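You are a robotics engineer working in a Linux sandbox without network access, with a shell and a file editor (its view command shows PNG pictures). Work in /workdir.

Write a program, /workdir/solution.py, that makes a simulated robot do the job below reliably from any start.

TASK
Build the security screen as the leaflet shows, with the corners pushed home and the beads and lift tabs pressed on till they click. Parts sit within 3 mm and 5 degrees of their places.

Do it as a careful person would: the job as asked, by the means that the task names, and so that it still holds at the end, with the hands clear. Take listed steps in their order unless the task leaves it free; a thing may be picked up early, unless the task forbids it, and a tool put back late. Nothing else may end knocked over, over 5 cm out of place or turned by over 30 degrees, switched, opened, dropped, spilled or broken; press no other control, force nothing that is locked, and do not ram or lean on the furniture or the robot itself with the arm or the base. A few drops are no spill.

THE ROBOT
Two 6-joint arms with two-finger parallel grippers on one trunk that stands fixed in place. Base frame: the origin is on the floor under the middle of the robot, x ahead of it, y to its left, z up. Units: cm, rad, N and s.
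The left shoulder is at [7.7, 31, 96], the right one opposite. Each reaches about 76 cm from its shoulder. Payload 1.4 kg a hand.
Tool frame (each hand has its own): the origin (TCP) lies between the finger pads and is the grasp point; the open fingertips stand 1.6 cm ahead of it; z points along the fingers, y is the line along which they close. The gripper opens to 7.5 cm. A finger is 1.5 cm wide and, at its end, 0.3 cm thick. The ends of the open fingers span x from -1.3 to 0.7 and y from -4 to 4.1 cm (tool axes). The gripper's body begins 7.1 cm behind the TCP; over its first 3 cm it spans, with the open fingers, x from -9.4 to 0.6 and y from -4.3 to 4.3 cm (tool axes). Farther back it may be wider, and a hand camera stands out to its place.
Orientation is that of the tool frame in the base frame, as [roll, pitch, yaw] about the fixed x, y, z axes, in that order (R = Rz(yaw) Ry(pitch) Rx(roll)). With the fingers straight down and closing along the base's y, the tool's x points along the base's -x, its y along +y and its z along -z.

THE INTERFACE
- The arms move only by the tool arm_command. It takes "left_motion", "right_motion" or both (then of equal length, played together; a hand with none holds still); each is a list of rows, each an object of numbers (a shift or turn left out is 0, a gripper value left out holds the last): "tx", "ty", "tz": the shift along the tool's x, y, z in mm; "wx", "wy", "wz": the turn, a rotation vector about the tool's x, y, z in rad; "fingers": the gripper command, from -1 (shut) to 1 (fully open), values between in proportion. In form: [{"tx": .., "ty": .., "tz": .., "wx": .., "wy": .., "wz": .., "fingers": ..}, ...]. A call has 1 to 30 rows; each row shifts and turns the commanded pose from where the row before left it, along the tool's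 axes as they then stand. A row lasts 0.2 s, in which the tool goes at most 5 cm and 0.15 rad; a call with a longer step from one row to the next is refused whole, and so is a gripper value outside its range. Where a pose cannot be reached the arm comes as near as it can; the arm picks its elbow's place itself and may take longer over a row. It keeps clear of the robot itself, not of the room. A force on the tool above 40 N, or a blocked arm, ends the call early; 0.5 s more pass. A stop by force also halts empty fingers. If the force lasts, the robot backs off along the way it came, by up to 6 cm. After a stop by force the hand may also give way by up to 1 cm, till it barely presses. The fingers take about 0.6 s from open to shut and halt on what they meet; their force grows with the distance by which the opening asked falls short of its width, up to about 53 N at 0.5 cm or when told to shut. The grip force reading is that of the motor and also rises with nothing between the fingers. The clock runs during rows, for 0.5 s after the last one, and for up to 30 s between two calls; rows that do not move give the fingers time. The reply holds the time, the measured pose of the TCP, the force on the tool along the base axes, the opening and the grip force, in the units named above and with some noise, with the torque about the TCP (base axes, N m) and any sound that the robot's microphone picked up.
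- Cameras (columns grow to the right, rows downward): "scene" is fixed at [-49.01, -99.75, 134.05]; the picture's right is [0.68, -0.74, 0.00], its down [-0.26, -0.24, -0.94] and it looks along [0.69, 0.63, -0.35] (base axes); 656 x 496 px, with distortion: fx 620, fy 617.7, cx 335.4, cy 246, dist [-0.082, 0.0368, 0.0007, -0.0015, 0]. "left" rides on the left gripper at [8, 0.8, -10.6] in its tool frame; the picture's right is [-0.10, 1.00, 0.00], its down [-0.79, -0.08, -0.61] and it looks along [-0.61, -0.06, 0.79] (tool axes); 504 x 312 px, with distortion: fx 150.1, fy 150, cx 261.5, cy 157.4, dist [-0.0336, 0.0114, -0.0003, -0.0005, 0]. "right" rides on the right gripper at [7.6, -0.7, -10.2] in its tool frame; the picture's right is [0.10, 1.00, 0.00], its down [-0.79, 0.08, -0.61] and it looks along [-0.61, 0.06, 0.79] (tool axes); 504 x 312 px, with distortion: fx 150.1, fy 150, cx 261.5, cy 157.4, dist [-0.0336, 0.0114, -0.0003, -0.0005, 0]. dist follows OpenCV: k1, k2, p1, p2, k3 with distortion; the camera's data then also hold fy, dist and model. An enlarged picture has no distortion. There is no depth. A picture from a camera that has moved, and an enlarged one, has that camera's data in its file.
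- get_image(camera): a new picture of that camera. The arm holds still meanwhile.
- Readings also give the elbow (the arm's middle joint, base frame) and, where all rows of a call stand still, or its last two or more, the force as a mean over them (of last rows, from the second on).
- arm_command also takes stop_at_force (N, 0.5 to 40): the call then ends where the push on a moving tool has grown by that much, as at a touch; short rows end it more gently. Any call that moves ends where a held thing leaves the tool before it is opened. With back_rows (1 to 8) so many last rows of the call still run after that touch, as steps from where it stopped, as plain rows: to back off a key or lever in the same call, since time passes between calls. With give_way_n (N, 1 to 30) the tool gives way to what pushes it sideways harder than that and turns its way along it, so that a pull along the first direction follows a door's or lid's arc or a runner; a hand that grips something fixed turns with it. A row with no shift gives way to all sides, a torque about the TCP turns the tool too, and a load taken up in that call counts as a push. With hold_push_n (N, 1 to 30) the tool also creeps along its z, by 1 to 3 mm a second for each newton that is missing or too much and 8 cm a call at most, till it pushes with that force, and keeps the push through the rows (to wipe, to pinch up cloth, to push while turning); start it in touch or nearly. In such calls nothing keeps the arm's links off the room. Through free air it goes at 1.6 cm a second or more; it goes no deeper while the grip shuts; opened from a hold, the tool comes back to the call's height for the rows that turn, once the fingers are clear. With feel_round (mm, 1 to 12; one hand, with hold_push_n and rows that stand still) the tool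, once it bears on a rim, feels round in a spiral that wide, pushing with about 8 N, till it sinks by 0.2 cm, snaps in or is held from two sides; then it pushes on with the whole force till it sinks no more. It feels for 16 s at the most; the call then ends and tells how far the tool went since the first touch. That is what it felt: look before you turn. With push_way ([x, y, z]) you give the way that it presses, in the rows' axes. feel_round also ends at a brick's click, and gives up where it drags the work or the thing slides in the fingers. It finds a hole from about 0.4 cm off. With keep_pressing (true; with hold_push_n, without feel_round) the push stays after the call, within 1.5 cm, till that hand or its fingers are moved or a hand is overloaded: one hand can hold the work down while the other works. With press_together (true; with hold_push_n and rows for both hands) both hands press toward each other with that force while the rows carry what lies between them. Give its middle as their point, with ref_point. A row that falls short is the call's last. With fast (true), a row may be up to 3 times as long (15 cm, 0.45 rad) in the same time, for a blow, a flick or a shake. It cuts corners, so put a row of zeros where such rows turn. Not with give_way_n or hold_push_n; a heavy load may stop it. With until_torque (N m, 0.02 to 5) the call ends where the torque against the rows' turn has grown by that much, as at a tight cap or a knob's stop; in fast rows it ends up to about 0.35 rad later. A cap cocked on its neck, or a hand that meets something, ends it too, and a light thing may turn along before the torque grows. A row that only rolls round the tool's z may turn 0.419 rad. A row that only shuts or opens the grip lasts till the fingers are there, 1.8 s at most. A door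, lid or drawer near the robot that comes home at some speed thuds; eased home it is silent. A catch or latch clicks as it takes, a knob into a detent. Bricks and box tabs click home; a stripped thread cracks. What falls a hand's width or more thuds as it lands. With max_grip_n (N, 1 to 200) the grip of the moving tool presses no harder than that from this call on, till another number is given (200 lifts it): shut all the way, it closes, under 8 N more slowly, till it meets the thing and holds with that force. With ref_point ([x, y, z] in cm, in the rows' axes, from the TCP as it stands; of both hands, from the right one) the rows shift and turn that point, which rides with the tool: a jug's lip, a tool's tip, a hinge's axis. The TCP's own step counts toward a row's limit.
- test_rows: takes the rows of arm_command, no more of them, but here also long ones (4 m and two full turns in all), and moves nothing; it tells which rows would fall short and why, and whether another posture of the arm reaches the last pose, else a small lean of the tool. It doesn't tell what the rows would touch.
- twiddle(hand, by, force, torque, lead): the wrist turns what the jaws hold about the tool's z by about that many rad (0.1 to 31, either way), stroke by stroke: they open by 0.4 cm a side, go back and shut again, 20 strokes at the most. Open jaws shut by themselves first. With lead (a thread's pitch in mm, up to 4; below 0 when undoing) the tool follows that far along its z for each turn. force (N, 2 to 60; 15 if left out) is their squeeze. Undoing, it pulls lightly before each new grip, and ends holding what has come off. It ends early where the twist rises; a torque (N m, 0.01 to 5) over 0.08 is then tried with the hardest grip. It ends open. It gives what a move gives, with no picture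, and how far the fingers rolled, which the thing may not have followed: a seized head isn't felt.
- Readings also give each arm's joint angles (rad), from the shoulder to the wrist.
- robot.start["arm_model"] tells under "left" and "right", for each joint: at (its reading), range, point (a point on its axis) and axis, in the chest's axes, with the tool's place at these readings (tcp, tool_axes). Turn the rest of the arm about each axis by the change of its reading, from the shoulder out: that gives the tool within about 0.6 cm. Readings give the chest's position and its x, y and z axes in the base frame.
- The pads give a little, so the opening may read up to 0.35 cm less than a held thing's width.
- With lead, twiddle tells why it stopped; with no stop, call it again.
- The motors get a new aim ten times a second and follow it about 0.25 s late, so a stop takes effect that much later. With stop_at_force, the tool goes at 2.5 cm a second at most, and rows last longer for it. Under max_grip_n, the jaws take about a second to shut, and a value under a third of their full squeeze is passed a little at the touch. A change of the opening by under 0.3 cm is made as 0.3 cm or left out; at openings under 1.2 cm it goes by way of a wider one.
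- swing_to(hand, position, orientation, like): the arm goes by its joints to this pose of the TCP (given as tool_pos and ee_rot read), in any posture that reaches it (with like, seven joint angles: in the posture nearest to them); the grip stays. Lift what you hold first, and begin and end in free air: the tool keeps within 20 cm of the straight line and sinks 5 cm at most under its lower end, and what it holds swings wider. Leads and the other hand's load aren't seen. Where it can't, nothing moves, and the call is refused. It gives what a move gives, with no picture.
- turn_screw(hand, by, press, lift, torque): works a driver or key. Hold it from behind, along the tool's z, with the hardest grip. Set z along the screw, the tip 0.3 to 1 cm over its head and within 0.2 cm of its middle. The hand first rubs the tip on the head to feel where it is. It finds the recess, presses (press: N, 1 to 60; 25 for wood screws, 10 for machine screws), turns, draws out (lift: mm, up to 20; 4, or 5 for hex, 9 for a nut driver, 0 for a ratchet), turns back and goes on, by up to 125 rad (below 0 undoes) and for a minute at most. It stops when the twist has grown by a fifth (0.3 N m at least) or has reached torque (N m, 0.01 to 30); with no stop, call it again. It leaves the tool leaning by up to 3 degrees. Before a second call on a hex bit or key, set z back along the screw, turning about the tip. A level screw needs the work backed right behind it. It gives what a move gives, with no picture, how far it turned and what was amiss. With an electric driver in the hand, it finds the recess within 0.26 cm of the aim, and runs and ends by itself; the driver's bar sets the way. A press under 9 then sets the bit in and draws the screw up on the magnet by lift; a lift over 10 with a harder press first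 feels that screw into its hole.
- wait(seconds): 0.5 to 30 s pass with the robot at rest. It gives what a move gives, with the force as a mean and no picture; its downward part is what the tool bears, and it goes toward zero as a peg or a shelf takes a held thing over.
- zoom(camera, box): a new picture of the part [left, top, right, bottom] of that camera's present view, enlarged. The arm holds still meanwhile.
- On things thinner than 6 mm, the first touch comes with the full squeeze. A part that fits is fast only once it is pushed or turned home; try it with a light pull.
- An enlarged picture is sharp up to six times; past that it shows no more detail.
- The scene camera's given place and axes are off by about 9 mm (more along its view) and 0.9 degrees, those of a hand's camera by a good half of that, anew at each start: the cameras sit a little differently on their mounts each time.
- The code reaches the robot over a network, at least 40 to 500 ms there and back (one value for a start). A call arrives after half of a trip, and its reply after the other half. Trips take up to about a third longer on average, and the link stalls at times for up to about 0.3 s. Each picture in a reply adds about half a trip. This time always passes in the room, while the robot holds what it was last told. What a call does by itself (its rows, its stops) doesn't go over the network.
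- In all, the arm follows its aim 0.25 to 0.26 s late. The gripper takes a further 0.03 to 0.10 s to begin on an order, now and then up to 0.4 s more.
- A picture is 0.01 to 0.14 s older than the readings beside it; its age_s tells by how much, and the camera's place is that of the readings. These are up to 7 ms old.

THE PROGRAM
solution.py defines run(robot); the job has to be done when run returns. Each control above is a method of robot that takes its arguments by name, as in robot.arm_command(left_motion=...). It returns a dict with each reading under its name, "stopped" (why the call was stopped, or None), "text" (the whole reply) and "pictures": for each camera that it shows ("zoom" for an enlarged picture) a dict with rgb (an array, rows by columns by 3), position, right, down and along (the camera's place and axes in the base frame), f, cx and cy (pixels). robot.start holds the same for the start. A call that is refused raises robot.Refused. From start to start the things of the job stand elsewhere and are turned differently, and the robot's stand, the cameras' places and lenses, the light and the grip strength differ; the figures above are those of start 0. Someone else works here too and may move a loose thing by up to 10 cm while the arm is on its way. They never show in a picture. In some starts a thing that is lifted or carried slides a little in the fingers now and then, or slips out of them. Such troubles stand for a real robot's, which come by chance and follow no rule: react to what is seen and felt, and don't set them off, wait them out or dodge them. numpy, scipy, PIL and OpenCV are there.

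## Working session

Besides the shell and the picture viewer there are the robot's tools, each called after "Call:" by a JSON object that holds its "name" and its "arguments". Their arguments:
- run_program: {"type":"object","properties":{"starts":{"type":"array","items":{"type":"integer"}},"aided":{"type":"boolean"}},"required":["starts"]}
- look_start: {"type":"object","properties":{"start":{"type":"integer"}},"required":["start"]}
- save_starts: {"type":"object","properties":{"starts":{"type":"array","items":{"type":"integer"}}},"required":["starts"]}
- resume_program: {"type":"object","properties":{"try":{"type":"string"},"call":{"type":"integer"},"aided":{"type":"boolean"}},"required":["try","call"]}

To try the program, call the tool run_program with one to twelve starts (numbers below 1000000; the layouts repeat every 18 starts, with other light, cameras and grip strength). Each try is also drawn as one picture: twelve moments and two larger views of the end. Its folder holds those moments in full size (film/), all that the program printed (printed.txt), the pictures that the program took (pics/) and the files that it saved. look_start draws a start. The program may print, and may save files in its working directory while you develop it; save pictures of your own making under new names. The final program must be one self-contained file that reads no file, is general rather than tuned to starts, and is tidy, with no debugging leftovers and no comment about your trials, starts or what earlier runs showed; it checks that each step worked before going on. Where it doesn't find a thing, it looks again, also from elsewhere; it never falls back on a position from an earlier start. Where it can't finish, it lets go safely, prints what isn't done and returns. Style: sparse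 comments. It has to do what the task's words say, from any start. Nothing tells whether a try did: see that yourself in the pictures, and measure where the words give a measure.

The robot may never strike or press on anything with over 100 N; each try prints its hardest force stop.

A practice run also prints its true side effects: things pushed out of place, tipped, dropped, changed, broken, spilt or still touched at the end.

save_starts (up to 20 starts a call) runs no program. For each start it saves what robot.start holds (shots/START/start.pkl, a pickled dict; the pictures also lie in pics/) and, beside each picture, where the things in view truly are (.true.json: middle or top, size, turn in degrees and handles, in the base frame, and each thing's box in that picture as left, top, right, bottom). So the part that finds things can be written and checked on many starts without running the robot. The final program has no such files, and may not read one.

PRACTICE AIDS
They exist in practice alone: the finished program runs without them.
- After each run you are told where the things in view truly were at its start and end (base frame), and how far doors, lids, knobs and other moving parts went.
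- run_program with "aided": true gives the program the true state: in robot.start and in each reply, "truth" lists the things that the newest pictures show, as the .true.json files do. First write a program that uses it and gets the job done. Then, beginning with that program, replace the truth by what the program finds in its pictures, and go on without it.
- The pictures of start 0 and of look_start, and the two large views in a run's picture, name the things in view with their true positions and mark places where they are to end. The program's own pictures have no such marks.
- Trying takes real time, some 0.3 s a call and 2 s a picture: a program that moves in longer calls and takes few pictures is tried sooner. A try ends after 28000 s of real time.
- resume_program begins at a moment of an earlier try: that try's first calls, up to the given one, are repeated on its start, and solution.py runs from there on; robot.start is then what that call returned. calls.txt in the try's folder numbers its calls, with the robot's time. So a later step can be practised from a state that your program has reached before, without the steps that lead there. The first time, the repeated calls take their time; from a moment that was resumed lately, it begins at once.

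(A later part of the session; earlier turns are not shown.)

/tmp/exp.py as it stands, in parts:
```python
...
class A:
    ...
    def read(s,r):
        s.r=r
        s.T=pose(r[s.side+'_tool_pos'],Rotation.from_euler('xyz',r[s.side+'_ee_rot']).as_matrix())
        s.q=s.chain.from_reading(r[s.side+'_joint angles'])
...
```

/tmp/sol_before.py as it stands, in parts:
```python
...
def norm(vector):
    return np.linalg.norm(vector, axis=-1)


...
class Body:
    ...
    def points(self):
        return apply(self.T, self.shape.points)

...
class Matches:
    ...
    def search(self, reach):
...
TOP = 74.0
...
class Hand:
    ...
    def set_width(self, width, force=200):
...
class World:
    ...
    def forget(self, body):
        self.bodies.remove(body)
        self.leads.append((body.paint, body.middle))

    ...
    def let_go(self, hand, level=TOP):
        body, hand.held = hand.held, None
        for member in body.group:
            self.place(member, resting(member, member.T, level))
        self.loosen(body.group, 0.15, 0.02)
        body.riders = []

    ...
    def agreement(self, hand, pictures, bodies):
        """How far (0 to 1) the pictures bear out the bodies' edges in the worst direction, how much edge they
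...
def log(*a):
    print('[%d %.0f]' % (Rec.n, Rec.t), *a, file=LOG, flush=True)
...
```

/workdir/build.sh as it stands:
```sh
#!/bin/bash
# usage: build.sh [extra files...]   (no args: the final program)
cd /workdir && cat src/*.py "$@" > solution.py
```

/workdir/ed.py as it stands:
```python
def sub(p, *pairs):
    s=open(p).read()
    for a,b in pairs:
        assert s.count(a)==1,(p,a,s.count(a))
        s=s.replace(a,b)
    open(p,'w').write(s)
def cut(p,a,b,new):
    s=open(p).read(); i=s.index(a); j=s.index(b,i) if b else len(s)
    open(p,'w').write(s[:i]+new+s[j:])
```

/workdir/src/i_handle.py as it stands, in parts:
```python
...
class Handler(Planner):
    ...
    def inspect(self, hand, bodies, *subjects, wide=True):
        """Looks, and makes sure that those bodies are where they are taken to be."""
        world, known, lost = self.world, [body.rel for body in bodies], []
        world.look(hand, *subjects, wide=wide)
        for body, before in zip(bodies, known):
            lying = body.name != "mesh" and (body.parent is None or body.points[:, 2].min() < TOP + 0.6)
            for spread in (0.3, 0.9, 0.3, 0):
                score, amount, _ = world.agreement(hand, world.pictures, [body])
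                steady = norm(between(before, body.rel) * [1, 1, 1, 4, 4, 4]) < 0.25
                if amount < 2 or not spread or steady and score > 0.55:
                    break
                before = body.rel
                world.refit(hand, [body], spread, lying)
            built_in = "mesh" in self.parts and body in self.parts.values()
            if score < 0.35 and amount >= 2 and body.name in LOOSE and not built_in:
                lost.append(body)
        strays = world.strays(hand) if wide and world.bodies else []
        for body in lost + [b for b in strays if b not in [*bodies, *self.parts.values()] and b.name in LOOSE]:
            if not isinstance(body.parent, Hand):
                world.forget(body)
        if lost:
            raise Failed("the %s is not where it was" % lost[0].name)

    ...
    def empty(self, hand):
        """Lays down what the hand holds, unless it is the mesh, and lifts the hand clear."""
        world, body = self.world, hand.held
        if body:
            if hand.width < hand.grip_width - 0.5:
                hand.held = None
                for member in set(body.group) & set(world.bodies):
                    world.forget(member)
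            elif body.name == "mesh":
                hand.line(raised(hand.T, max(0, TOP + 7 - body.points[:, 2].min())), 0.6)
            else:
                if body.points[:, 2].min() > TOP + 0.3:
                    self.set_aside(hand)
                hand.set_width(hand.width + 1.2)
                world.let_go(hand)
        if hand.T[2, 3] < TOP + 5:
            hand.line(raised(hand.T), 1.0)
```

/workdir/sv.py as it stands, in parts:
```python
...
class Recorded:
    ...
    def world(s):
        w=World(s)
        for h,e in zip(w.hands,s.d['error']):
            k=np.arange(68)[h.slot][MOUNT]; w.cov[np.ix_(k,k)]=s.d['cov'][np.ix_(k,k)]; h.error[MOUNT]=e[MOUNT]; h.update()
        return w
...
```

```bash
cd /workdir; ./build.sh harness.py exp/trace.py exp/roll.py; cat exp/trace.py | head -30
```

```text
import functools
def _fmt(a):
    if isinstance(a, Body): return '<%s %s>' % (a.name, a.middle[:2].round(1))
    if isinstance(a, Hand): return a.side
    if isinstance(a, Grip): return 'grip(w%.1f c%.1f at %s tilt %.0f)' % (a.width, a.cost, a.rel[:3, 3].round(1), np.arcsin(-a.rel[2, 0]) / DEG)
    if isinstance(a, np.ndarray): return 'T(%s yaw %.0f)' % (a[:3, 3].round(1), yaw_of(a) / DEG) if a.shape == (4, 4) else str(a) if a.size < 7 else '..'
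    if isinstance(a, (list, tuple)): return '[%s]' % ','.join(map(_fmt, a)) if len(a) < 4 else '[..%d]' % len(a)
    if isinstance(a, float): return '%.2f' % a
    return str(a)
def traced(cls, *names):
    for n in names:
        def wrap_(f, n=n):
            @functools.wraps(f)
            def g(self, *a, **k):
                log(n, *map(_fmt, a)); return f(self, *a, **k)
            return g
        if hasattr(cls, n): setattr(cls, n, wrap_(getattr(cls, n)))
def after(cls, n):
    def deco(h):
        f = getattr(cls, n)
        def g(self, *a, **k):
            r = f(self, *a, **k); h(self, r, *a, **k); return r
        setattr(cls, n, g)
    return deco
D6 = np.array([1, 1, 1, 57.3, 57.3, 57.3])
traced(Job, 'vantage', 'touch', 'push_in', 'pick', 'put', 'relay', 'slide_on', 'hover', 'rake', 'recover', 'stand_up', 'take_out', 'roll_over', 'carry_top', 'set_aside')
_fit = World.fit
def fit(self, hand, pictures, *a, **k):
    before = {b: b.T for b in self.bodies}; T = hand.T
```

Call:
{"name": "run_program", "arguments": {"starts": [121,122], "aided": true}}

```text
start 121: the program ran to its end; ended at 807 s after 565 calls; force stops 0; side effects: none; picture: runs/036_start121/film.png
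truly, at the start (base frame, cm): studded bottom rail middle [39.1, -3.2, 74.9], turned -142.0 degrees; plain top rail middle [38.3, 32.7, 74.7], turned -86.0 degrees; security mesh panel middle [40.9, -34.9, 82.9], turned 10.0 degrees; short screen rail middle [57.2, 14.4, 74.7], turned -165.0 degrees; short screen rail middle [61.6, 30.8, 74.7], turned 91.0 degrees; screen corner stake middle [27.6, 21.3, 74.7], turned 112.0 degrees; screen corner stake middle [49.2, 29.4, 74.7], turned 67.0 degrees; screen corner stake middle [46.9, 51.9, 74.7], turned -153.0 degrees; screen corner stake middle [37.0, 58.2, 74.7], turned 111.0 degrees; short clamping bead middle [60.0, -1.1, 74.6], turned 97.0 degrees; short clamping bead middle [25.8, -6.8, 74.6], turned -94.0 degrees; long clamping bead middle [52.4, -19.7, 74.6], turned 16.0 degrees; long clamping bead middle [54.7, -27.5, 74.6], turned 8.0 degrees; lift tab middle [38.1, -15.5, 74.8], turned 130.0 degrees; lift tab middle [54.1, 0.3, 74.8], turned -162.0 degrees; slotted mesh stand middle [40.9, -35.1, 75.6], turned -80.0 degrees
truly, at the end (base frame, cm): studded bottom rail middle [39.1, -3.2, 74.9], turned -142.0 degrees; plain top rail middle [38.3, 32.7, 74.7], turned -86.0 degrees; security mesh panel middle [40.9, -34.9, 82.9], turned 10.0 degrees; short screen rail middle [57.2, 14.4, 74.7], turned -165.0 degrees; short screen rail middle [61.6, 30.8, 74.7], turned 91.0 degrees; screen corner stake middle [27.6, 21.3, 74.7], turned 112.0 degrees; screen corner stake middle [49.2, 29.4, 74.7], turned 67.0 degrees; screen corner stake middle [46.9, 51.9, 74.7], turned -153.0 degrees; screen corner stake middle [37.0, 58.2, 74.7], turned 111.0 degrees; short clamping bead middle [60.0, -1.1, 74.6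], turned 97.0 degrees; short clamping bead middle [53.4, -14.2, 74.6], turned 137.0 degrees; long clamping bead middle [37.9, -24.6, 74.6], turned -168.0 degrees; long clamping bead middle [54.7, -27.5, 74.6], turned 8.0 degrees; lift tab middle [38.1, -15.5, 74.8], turned 130.0 degrees; lift tab middle [54.1, 0.3, 74.8], turned -162.0 degrees; slotted mesh stand middle [40.9, -35.1, 75.6], turned -80.0 degrees

start 122: the program ran to its end; ended at 1058 s after 898 calls; force stops 0; side effects: none; picture: runs/036_start122/film.png
truly, at the start (base frame, cm): studded bottom rail middle [44.4, 0.7, 74.9], turned -88.0 degrees; plain top rail middle [62.5, 22.0, 74.7], turned 0.0 degrees; security mesh panel middle [55.2, -37.9, 82.9], turned 8.0 degrees; short screen rail middle [48.0, 35.6, 74.7], turned 2.0 degrees; short screen rail middle [73.0, 36.3, 74.7], turned 42.0 degrees; screen corner stake middle [61.4, 7.4, 74.7], turned 138.0 degrees; screen corner stake middle [43.2, 20.0, 74.7], turned 135.0 degrees; screen corner stake middle [43.1, 42.2, 74.7], turned 93.0 degrees; screen corner stake middle [35.3, 33.1, 74.7], turned -25.0 degrees; short clamping bead middle [40.0, -17.3, 74.6], turned 162.0 degrees; short clamping bead middle [61.0, -15.8, 74.6], turned 19.0 degrees; long clamping bead middle [52.7, -31.3, 74.6], turned -4.0 degrees; long clamping bead middle [63.5, -6.9, 74.6], turned -179.0 degrees; lift tab middle [53.6, 7.3, 74.8], turned -82.0 degrees; lift tab middle [32.8, -32.1, 74.8], turned -131.0 degrees; slotted mesh stand middle [55.2, -38.1, 75.6], turned -82.0 degrees
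truly, at the end (base frame, cm): studded bottom rail middle [44.4, 0.7, 74.9], turned -88.0 degrees; plain top rail middle [62.5, 22.0, 74.7], turned 0.0 degrees; security mesh panel middle [55.2, -37.9, 82.9], turned 8.0 degrees; short screen rail middle [48.0, 35.6, 74.7], turned 2.0 degrees; short screen rail middle [73.0, 36.3, 74.7], turned 42.0 degrees; screen corner stake middle [61.4, 7.4, 74.7], turned 138.0 degrees; screen corner stake middle [43.2, 20.0, 74.7], turned 135.0 degrees; screen corner stake middle [43.1, 42.2, 74.7], turned 93.0 degrees; screen corner stake middle [35.3, 33.1, 74.7], turned -25.0 degrees; short clamping bead middle [40.0, -17.3, 74.6], turned 162.0 degrees; short clamping bead middle [43.5, -47.8, 74.6], turned 170.0 degrees; long clamping bead middle [38.7, -31.9, 74.6], turned 59.0 degrees; long clamping bead middle [63.5, -6.9, 74.6], turned -179.0 degrees; lift tab middle [53.6, 7.3, 74.8], turned -82.0 degrees; lift tab middle [32.8, -32.1, 74.8], turned -131.0 degrees
```

```bash
cd /workdir; for r in 036_start121 036_start122; do grep -E 'ROLL|TRUTH|FAILED|Trace|Error' runs/$r/log.txt | cut -c1-170; echo; done
```

```text
[133 187] ROLL brown bead width 0.97
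[235 340] TRUTH after [40.7, -20.2, 74.6] -172.0 90 mine [ 40.65 -20.22  74.6 ] -172
[255 366] FAILED the brown bead is not where it was
[287 416] FAILED the brown bead is not where it was
[312 456] ROLL short bead width 1.0
[379 551] TRUTH after [48.2, -11.7, 74.6] 151.0 90 mine [ 48.17 -11.69  74.6 ] -29
[395 572] ROLL short bead width 1.05
[489 698] TRUTH after [28.3, 4.1, 74.6] 97.0 180 mine [28.14  4.17 74.6 ] -82
[500 714] ROLL short bead width 1.0
[565 806] TRUTH after [53.4, -14.2, 74.6] 137.0 90 mine [ 53.32 -14.08  74.6 ] -43

[171 198] ROLL brown bead width 1.02
[267 304] TRUTH after [34.2, -1.0, 74.6] 101.0 90 mine [34.14 -0.97 74.6 ] 101
[279 319] ROLL brown bead width 1.09
[376 439] TRUTH after [44.9, -24.7, 74.6] -169.0 180 mine [ 44.96 -24.57  74.6 ] -169
[442 513] ROLL brown bead width 1.02
[544 628] TRUTH after [38.7, -31.9, 74.6] 59.0 90 mine [ 38.59 -31.92  74.6 ] 59
[585 679] ROLL short bead width 1.02
[650 763] TRUTH after [54.4, -18.4, 74.6] -42.0 90 mine [ 54.3  -18.36  74.6 ] -41
[717 841] ROLL short bead width 1.09
[828 975] ROLL short bead width 1.02
[898 1058] TRUTH after [43.5, -47.8, 74.6] 170.0 90 mine [ 43.64 -47.74  74.6 ] 171
```

```bash
cd /workdir; tools/lg 036_start121 230 300 '.' 170 | head -50; ls runs/036_start121/ov | head -80 | tr '\n' ' '
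```

```text
[232 326] fit right [0.06 -0.01 0.01 0.07 -0.08 -0.1 ]
[232 326] agree brown bead 0.77 21
[235 340] TRUTH after [40.7, -20.2, 74.6] -172.0 90 mine [40.65 -20.22 74.6 ] -172
[235 340] relay <brown bead [40.7 -20.2]> [[left,[..34]],[left,[..34]]] ..
[235 340] pick right <brown bead [40.7 -20.2]> grip(w1.1 c0.0 at [0.1 -0. 1.9] tilt 7)
[240 349] fit right [-0.01 -0.05 0.01 -0.08 -0.13 -0.01] brown bead [0.02 -0.18 0. 0. -0. -0.07]
[240 349] agree brown bead 0.07 15
[240 349] fit right [0. 0. 0. -0.02 -0.04 -0. ] brown bead [0.15 -1.03 0. 0. 0. -1.51]
[240 349] agree brown bead 0.07 15
[240 349] fit right [-0. 0. 0. -0.02 -0.04 -0. ] brown bead [0.21 -1.48 0. 0. 0. 0.29]
[240 349] agree brown bead 0.47 24
[240 349] fit right [-0. 0. 0. -0.01 -0.02 -0. ]
[240 349] agree brown bead 0.47 24
[241 352] settle [-0.19 -0.11 -0.12 -0.14 0.02 -0.17] push [-0.06 0.23 -1.22]
[246 357] settle [-0.05 -0.15 0.04 0.17 0.25 -0.01] push [0.07 -0.07 1.36]
[249 359] fit right [-0.03 0.12 0.01 0.07 0.06 0.13]
[250 361] put right T([48.3 -15.1 74. ] yaw 154)
[255 366] fit right [0.04 -0.13 0.03 0.08 0.17 -0.15] brown bead [0.03 -0.14 0.05 0.12 0.22 -0.27]
[255 366] agree brown bead 0.30 18
[255 366] fit right [0. -0.01 0. 0.02 0.03 0. ] brown bead [-0.04 0.02 0.26 1.67 0.89 -0.26]
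[255 366] agree brown bead 0.33 18
[255 366] fit right [0. -0. 0. 0.01 0.01 0. ] brown bead [0.13 0.12 0.46 7.96 -5.52 -0.29]
[255 366] agree brown bead 0.24 23
[255 366] fit right [0. -0. 0. 0.01 0.01 0. ] brown bead [-0.04 -0.1 -0.05 -3.36 1.52 -0.32]
[255 366] agree brown bead 0.25 24
[255 366] FAILED the brown bead is not where it was
[255 366] recover
[255 366] set_aside right
[269 391] relay <brown bead [38.8 -24.3]> [[left,[..34]],[left,[..34]]] ..
[269 391] pick right <brown bead [38.8 -24.3]> grip(w1.1 c0.0 at [0. -0. 1.8] tilt 0)
[274 401] fit right [0.01 0.08 0.01 0.07 -0.15 0.16] brown bead [-0.02 0.07 0. 0. -0. 0.68]
[274 401] agree brown bead 0.51 22
[274 401] fit right [0. 0. -0. -0. -0.03 0. ]
[274 401] agree brown bead 0.51 22
[274 401] fit right [-0. 0. -0. -0.01 -0.02 -0. ]
[274 401] agree brown bead 0.52 22
[274 401] fit right [0. 0. -0. 0. -0.01 0. ]
[274 401] agree brown bead 0.52 22
[276 405] settle [0.16 0.07 0.04 0.05 -0.03 0.15] push [-0.06 -0.08 -0.98]
[278 407] settle [-0.06 0.01 -0.06 -0.07 0.17 -0.13] push [0.1 -0.04 -1.74]
[281 409] fit right [0. -0.07 0.03 -0.03 0.03 -0.06]
[282 412] put right T([41.7 -21.5 74. ] yaw 167)
[287 416] fit right [0.01 -0.04 -0.03 0.04 -0.01 -0.08]
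[287 416] agree brown bead 0.45 20
[287 416] fit right [-0. -0. 0. 0.01 0. -0. ] brown bead [-0.1 0.01 0.05 1.21 1.77 -0.35]
[287 416] agree brown bead 0.50 20
[287 416] fit right [0. -0. 0. 0. 0. -0.] brown bead [0.07 0.1 0.15 5.75 0.19 -0.14]
[287 416] agree brown bead 0.34 25
[287 416] fit right [0. -0. 0. 0. -0. 0.] brown bead [-0. 0.1 0.12 4.59 -0.58 -0.23]
[287 416] agree brown bead 0.34 25
0022_id.jpg 0023_id.jpg 0023_l_0.jpg 0024_id.jpg 0024_l_0.jpg 0025_id.jpg 0026_id.jpg 0027_id.jpg 0028_id.jpg 0029_id.jpg 0032_l_0.jpg 0035_l_0.jpg 0038_id.jpg 0038_l_0.jpg 0039_id.jpg 0039_l_0.jpg 0040_id.jpg 0044_l_0.jpg 0045_id.jpg 0048_id.jpg 0048_l_0.jpg 0049_id.jpg 0052_l_0.jpg 0053_id.jpg 0056_l_0.jpg 0057_id.jpg 0062_r_0.jpg 0063_id.jpg 0064_id.jpg 0064_r_0.jpg 0065_id.jpg 0065_r_0.jpg 0068_r_0.jpg 0071_r_0.jpg 0074_r_0.jpg 0075_id.jpg 0075_r_0.jpg 0078_r_0.jpg 0082_r_0.jpg 0083_id.jpg 0083_r_0.jpg 0086_r_0.jpg 0089_r_0.jpg 0097_r_0.jpg 0097_r_1.jpg 0103_r_0.jpg 0109_r_0.jpg 0109_r_1.jpg 0116_r_0.jpg 0116_r_1.jpg 0124_l_0.jpg 0124_l_1.jpg 0132_l_0.jpg 0149_l_0.jpg 0149_l_1.jpg 0154_l_0.jpg 0154_l_1.jpg 0164_l_0.jpg 0171_l_0.jpg 0171_l_1.jpg 0180_l_0.jpg 0180_l_1.jpg 0185_l_0.jpg 0185_l_1.jpg 0190_l_0.jpg 0196_l_0.jpg 0196_l_1.jpg 0201_r_0.jpg 0201_r_1.jpg 0210_r_0.jpg 0232_r_0.jpg 0232_r_1.jpg 0240_r_0.jpg 0240_r_1.jpg 0249_r_0.jpg 0255_r_0.jpg 0255_r_1.jpg 0274_r_0.jpg 0274_r_1.jpg 0281_r_0.jpg 
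```

```bash
cd /workdir; python3 - <<'E'
import cv2,numpy as np
fs=['0232_r_1','0240_r_1','0274_r_1','0255_r_1']
im=[cv2.resize(cv2.imread(f'runs/036_start121/ov/{f}.jpg'),(672,416)) for f in fs]
cv2.imwrite('v/a.png',np.vstack([np.hstack(im[:2]),np.hstack(im[2:])]))
E
cat src/d_edges.py | sed -n 1,182p | grep -n "PAINT\|paint" | head -20
```

```text
5:PAINT = {"studded rail": WHITE, "top rail": WHITE, "short rail": WHITE, "corner": GREY, "short bead": BLACK,
19:        self.paint = PAINT.get(name, UNKNOWN)
131:        paints = np.array([b.paint for b in bodies + screens] + [TABLE])[first].reshape(-1, 2)
132:        known = (paints != UNKNOWN).all(1)
133:        keep, self.normal, self.paints = keep[known], normal[known], paints[known]
135:        lattice = (self.paints == MESH).any(1) & (picture.f > 10 * local[keep, 0, 2])
136:        self.outline = (self.paints[:, 0] != self.paints[:, 1]) & ~lattice
153:        expected = (NOMINAL[self.paints[:, 1]] - NOMINAL[self.paints[:, 0]]) * [1, 2, 2]
```

View /workdir/v/a.png

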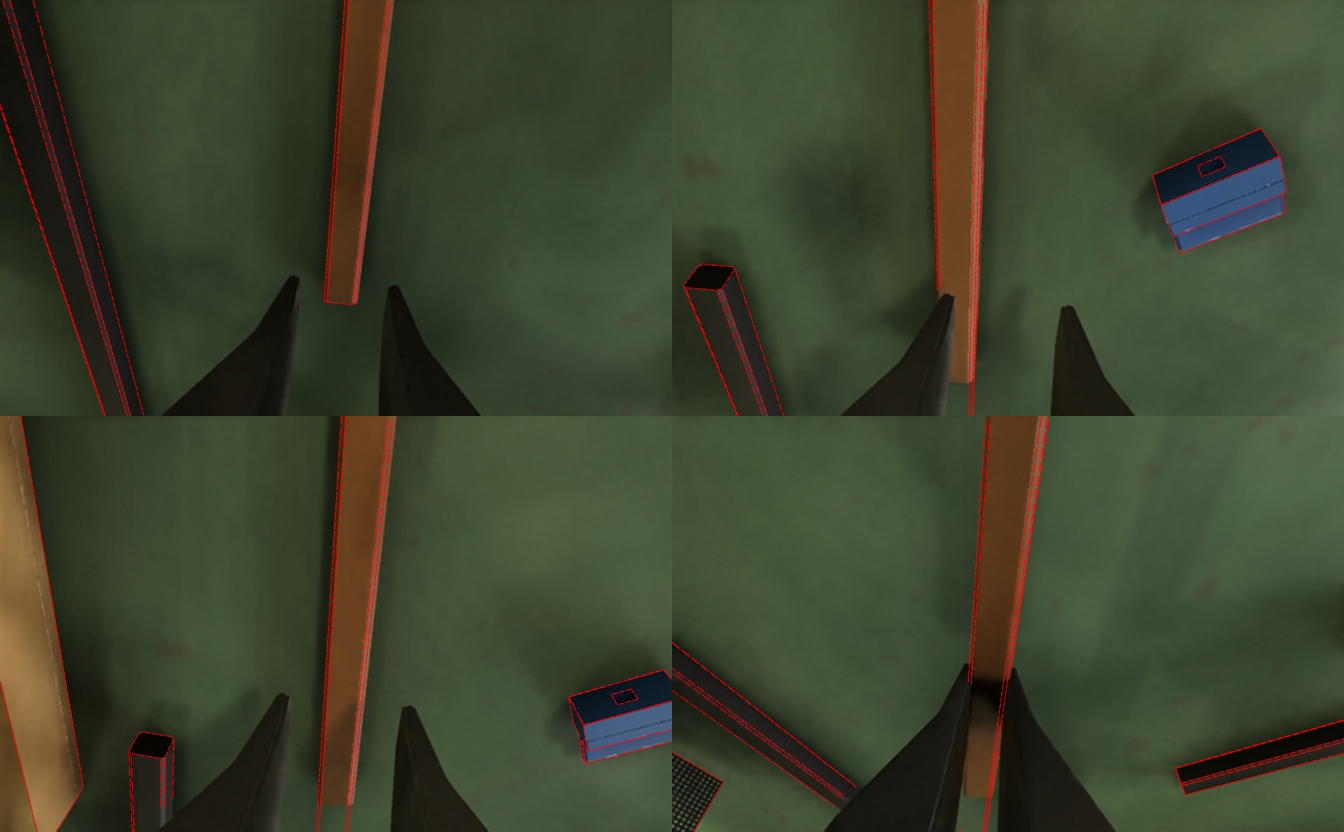

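```bash
cd /workdir; cat > /tmp/ag.py <<'E'
import re,glob,numpy as np,collections
rows=[]
for f in sorted(glob.glob('/workdir/runs/03[0-6]_*/log.txt')):
    cur=None
    L=open(f).read().split('\n')
    groups=collections.OrderedDict()
    for l in L:
        m=re.match(r'\[(\d+) \d+\] +(fit|agree|FAILED)(.*)',l)
        if m: groups.setdefault(int(m[1]),[]).append((m[2],m[3]))
    for n,g in groups.items():
        names=set(re.match(r' (.*?) [\d.]+ \d+',t)[1] for k,t in g if k=='agree')
        for name in names:
            if name in('mesh',): continue
            sh=np.zeros(3)
            for k,t in g:
                if k=='fit':
                    m=re.search(name+r' \[([^\]]*)\]',t)
                    if m: sh+=np.array(m[1].split(),float)[:3]
            sc=[(float(t.split()[-2]),float(t.split()[-1])) for k,t in g if k=='agree' and t.startswith(' '+name)]
            rows.append((f.split('/')[3],n,name,np.linalg.norm(sh),sc[0][0],sc[-1][0],sc[-1][1],any(k=='FAILED' for k,t in g)))
print(len(rows),len(set(r[0] for r in rows)))
for r in rows:
    if r[3]>0.7 or (r[5]<0.5 and r[6]>=2): print(r[0],r[1],r[2],'moved %.1f first %.2f last %.2f amt %d'%r[3:7],'F' if r[7] else '')
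E
python3 /tmp/ag.py | head -90
```

```text
8551 33
030_start68 1009 studded rail moved 0.8 first 0.44 last 0.48 amt 35 F
030_start68 1009 corner moved 3.4 first 0.24 last 0.79 amt 13 F
030_start68 1013 studded rail moved 1.1 first 0.30 last 0.24 amt 24 
030_start68 1013 corner moved 0.5 first 0.35 last 0.37 amt 31 
030_start69 2033 tab moved 0.8 first 0.29 last 0.79 amt 23 
030_start72 532 top rail moved 1.4 first 0.05 last 0.20 amt 10 F
030_start72 747 top rail moved 0.9 first 0.53 last 0.84 amt 17 
030_start73 120 corner moved 0.5 first 0.08 last 0.08 amt 31 F
030_start74 852 short rail moved 0.4 first 0.77 last 0.41 amt 15 
030_start74 1279 short bead moved 1.1 first 0.05 last 0.05 amt 13 F
030_start80 140 studded rail moved 1.2 first 0.07 last 0.19 amt 12 F
030_start80 449 corner moved 0.2 first 0.48 last 0.48 amt 19 
030_start84 1271 brown bead moved 1.0 first 0.06 last 0.06 amt 15 F
030_start84 1545 tab moved 0.7 first 0.29 last 0.35 amt 26 F
031_start87 178 corner moved 1.0 first 0.10 last 0.13 amt 36 F
031_start88 351 short rail moved 1.5 first 0.55 last 0.55 amt 17 
031_start89 192 studded rail moved 1.2 first 0.03 last 0.20 amt 12 F
031_start89 368 short rail moved 1.9 first 0.54 last 0.54 amt 15 
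031_start89 382 corner moved 0.0 first 0.45 last 0.45 amt 18 
031_start90 2526 top rail moved 1.6 first 0.29 last 0.32 amt 26 
031_start90 2526 corner moved 0.3 first 0.69 last 0.44 amt 7 
031_start90 2621 top rail moved 1.9 first 0.21 last 0.22 amt 14 F
031_start91 519 short rail moved 0.9 first 0.55 last 0.55 amt 16 
031_start95 699 corner moved 1.1 first 0.02 last 0.03 amt 33 F
031_start97 498 studded rail moved 1.3 first 0.29 last 0.80 amt 46 
031_start97 498 corner moved 1.5 first 0.78 last 0.78 amt 53 
034_start124 339 black bead moved 0.4 first 0.43 last 0.43 amt 22 
036_start121 240 brown bead moved 2.7 first 0.07 last 0.47 amt 24 
036_start121 255 brown bead moved 0.7 first 0.30 last 0.25 amt 24 F
036_start121 287 brown bead moved 0.4 first 0.45 last 0.34 amt 25 F
```

```bash
cd /workdir; python3 - <<'E'
exec(open('ed.py').read())
sub('src/i_handle.py',
('''body.points[:, 2].min() < TOP + 0.6)
            for spread in (0.3, 0.9, 0.3, 0):
                score, amount, _ = world.agreement(hand, world.pictures, [body])
''','''body.points[:, 2].min() < TOP + 0.6)
            least = 0.35
            for spread in (0.3, 0.9, 0.3, 0):
                score, amount, _ = world.agreement(hand, world.pictures, [body])
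                least = 0.6 if score < 0.15 else least
'''),
('if score < 0.35 and amount >= 2','if score < least and amount >= 2'),
('''                hand.set_width(hand.width + 1.2)
                world.let_go(hand)
''','''                hand.set_width(hand.width + 1.2)
                single = not body.riders and body not in self.parts.values()
                world.let_go(hand)
                if single:
                    world.forget(body)
'''))
E
sed -n '/def lay_rail/,/def fit_top/p' src/k_build.py
```

```text
    def lay_rail(self, seat):
        rail, joints = self.world.named(SEATS[seat].part)[0], [joint for joint in JOINTS if seat in joint]
        screen = self.site if seat == "bottom rail" else self.screen() @ pose(FINGER_ROOM * Y_AXIS)
        goal = screen @ SEATS[seat].place
        if any(map(self.engaged, joints)) or seat in self.parts and norm(between(goal, rail.T) * [1, 1, 1, 0, 0, 20]) < 3:
            return
        for stale in set(sum(joints, ())):
            self.parts.pop(stale, None)
        area = self.footprint(rail, goal)
        if seat == "top rail":
            area = np.vstack([area, apply(self.screen(), grid((-10, 11), (-7, 12)))[:, :2]])
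        self.clear(area, [rail, *self.parts.values()])
        hand, goal = self.take(rail, [goal], hands=[self.world.left])
        self.put(hand, goal)
        self.parts[seat] = rail

    def fit_corner(self, seat):
        joint = seat, SEATS[seat].anchor
        way = joint_axes(*joint)[:3, 0]
        free_tang = X_AXIS if SEATS[seat].place[:3, 1] @ way > 0.5 else Y_AXIS
        self.join(seat, joint[1], way, joint, lambda corner: corner_grips(corner, free_tang), 0.13)

    def fit_side(self, seat):
        places = -SEATS[seat].place[1, 0] * np.array([2, 0, 4])
        self.join(seat, "bottom rail", -Y_AXIS, (SEATS[seat].anchor, seat),
                  lambda rail: [g for rank, x in enumerate(places) for g in rail_grips(rail, x, 0.3 * rank)], 0.6)

    def join(self, seat, onto, way, joint, grips_on, within):
        """Makes one joint; once the part is joined at its other end too, square_up sees to it."""

        def grips(part):
            """Those with the camera over the joint are better."""
            return [Grip(g.rel, g.width, g.cost - (SEATS[seat].place @ g.rel)[:3, 0] @ way) for g in grips_on(part)]

        for _ in range(4):
            if seat not in self.parts:
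                self.line_up(seat, onto, way, grips)
            elif self.engaged(joint) and (self.play(*joint)[0] < within or all(self.engaged(j) for j in JOINTS if seat in j)):
                return
            else:
                self.seize(self.parts[seat], grips(self.parts[seat]))
            self.slide_on(seat, [onto], way, [joint])
        raise Failed("the %s does not go home" % seat)

    def top_gaps(self):
        """How far each end of the top rail is short of its place on the side rails."""
        return np.array([apply(inv(self.screen(side)) @ self.screen("top rail"), SEATS[corner].place[:3, 3])[1] - TALL
                         for corner, side in joints_across("top rail")])

    def carry_top(self, gap):
        """Lifts the held top into line with the sides; dragged across the table, it would leave a corner behind."""
        hand, rail, screen = self.world.left, self.parts["top rail"], self.midway(SIDES[1:3])
        gap += max(apply(inv(screen), self.parts[side].T[:3, 3])[1] for side in SIDES[1:3])
        goal = screen @ pose(gap * Y_AXIS) @ SEATS["top rail"].place @ inv(rail.rel)
        free = shifted(hand.T, min(0, self.top_gaps().min() - TANG - 0.4) * rail.T[:3, 1])
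        for T in (free, raised(free, 0.7), raised(goal, 0.7), goal):
            hand.line(T, 0.4)
        hand.settle(goal, 0.08, 3)

    def draw_back(self):
        """Unless the top is on, makes room for a finger between its tangs and the sides."""
        if self.top_gaps().min() < FINGER_ROOM - 0.75 and not all(map(self.engaged, joints_across("top rail"))):
            self.seize_rail("top rail")
            self.carry_top(FINGER_ROOM - 0.2)
            self.unsettle(0.3, 0.02)
            self.release(self.world.left)
            self.view_frame()

    def fit_top(self):
```

```bash
cd /workdir; ./build.sh; tools/m3 031_start95 031_start85 031_start93 031_start89; rm -rf old/src_036; cp -r src old/src_036; ./build.sh; python3 -m pyflakes solution.py 2>&1 | head; df -h /workdir | tail -1
```

```text
031_start85 [35. 7.] | F 3 the short rail RAKE [0. 0. 0.] 0 cost inf; [-1. -1. 32.] 18 cost 3.9; [-1. -1. 32.] 18 cost 3.9; [-1. -1. 32.] 18 cost 0.0; => step 22 t 1009 cpu 12 relays 7 standups 2
031_start89 [30. -3.] [-7. -1. 16.] 24 cost 4.9; [-1. -1. 24.] 18 cost 3.4; [-1. -1. 24.] 18 cost 3.4; [-1. -1. 24.] 15 cost 0.0; => step 22 t 967 cpu 10 relays 4 standups 2
031_start95 [35. 12.] [0. 0. 0.] 0 cost inf; [-4. -1. 32.] 21 cost 4.9; [-4. -1. 32.] 21 cost 5.0; [-4. -1. 32.] 18 cost 0.0; => step 22 t 1092 cpu 13 relays 9 standups 2
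031_start93 [35. 7.] [-1. -1. 24.] 18 cost 3.8; [-1. -1. 24.] 18 cost 3.3; [-1. -1. 24.] 15 cost 0.0; => step 22 t 1071 cpu 12 relays 9 standups 3
python3.13: No module named pyflakes
/dev/vda        252G  4.6G   77G   6% /
```

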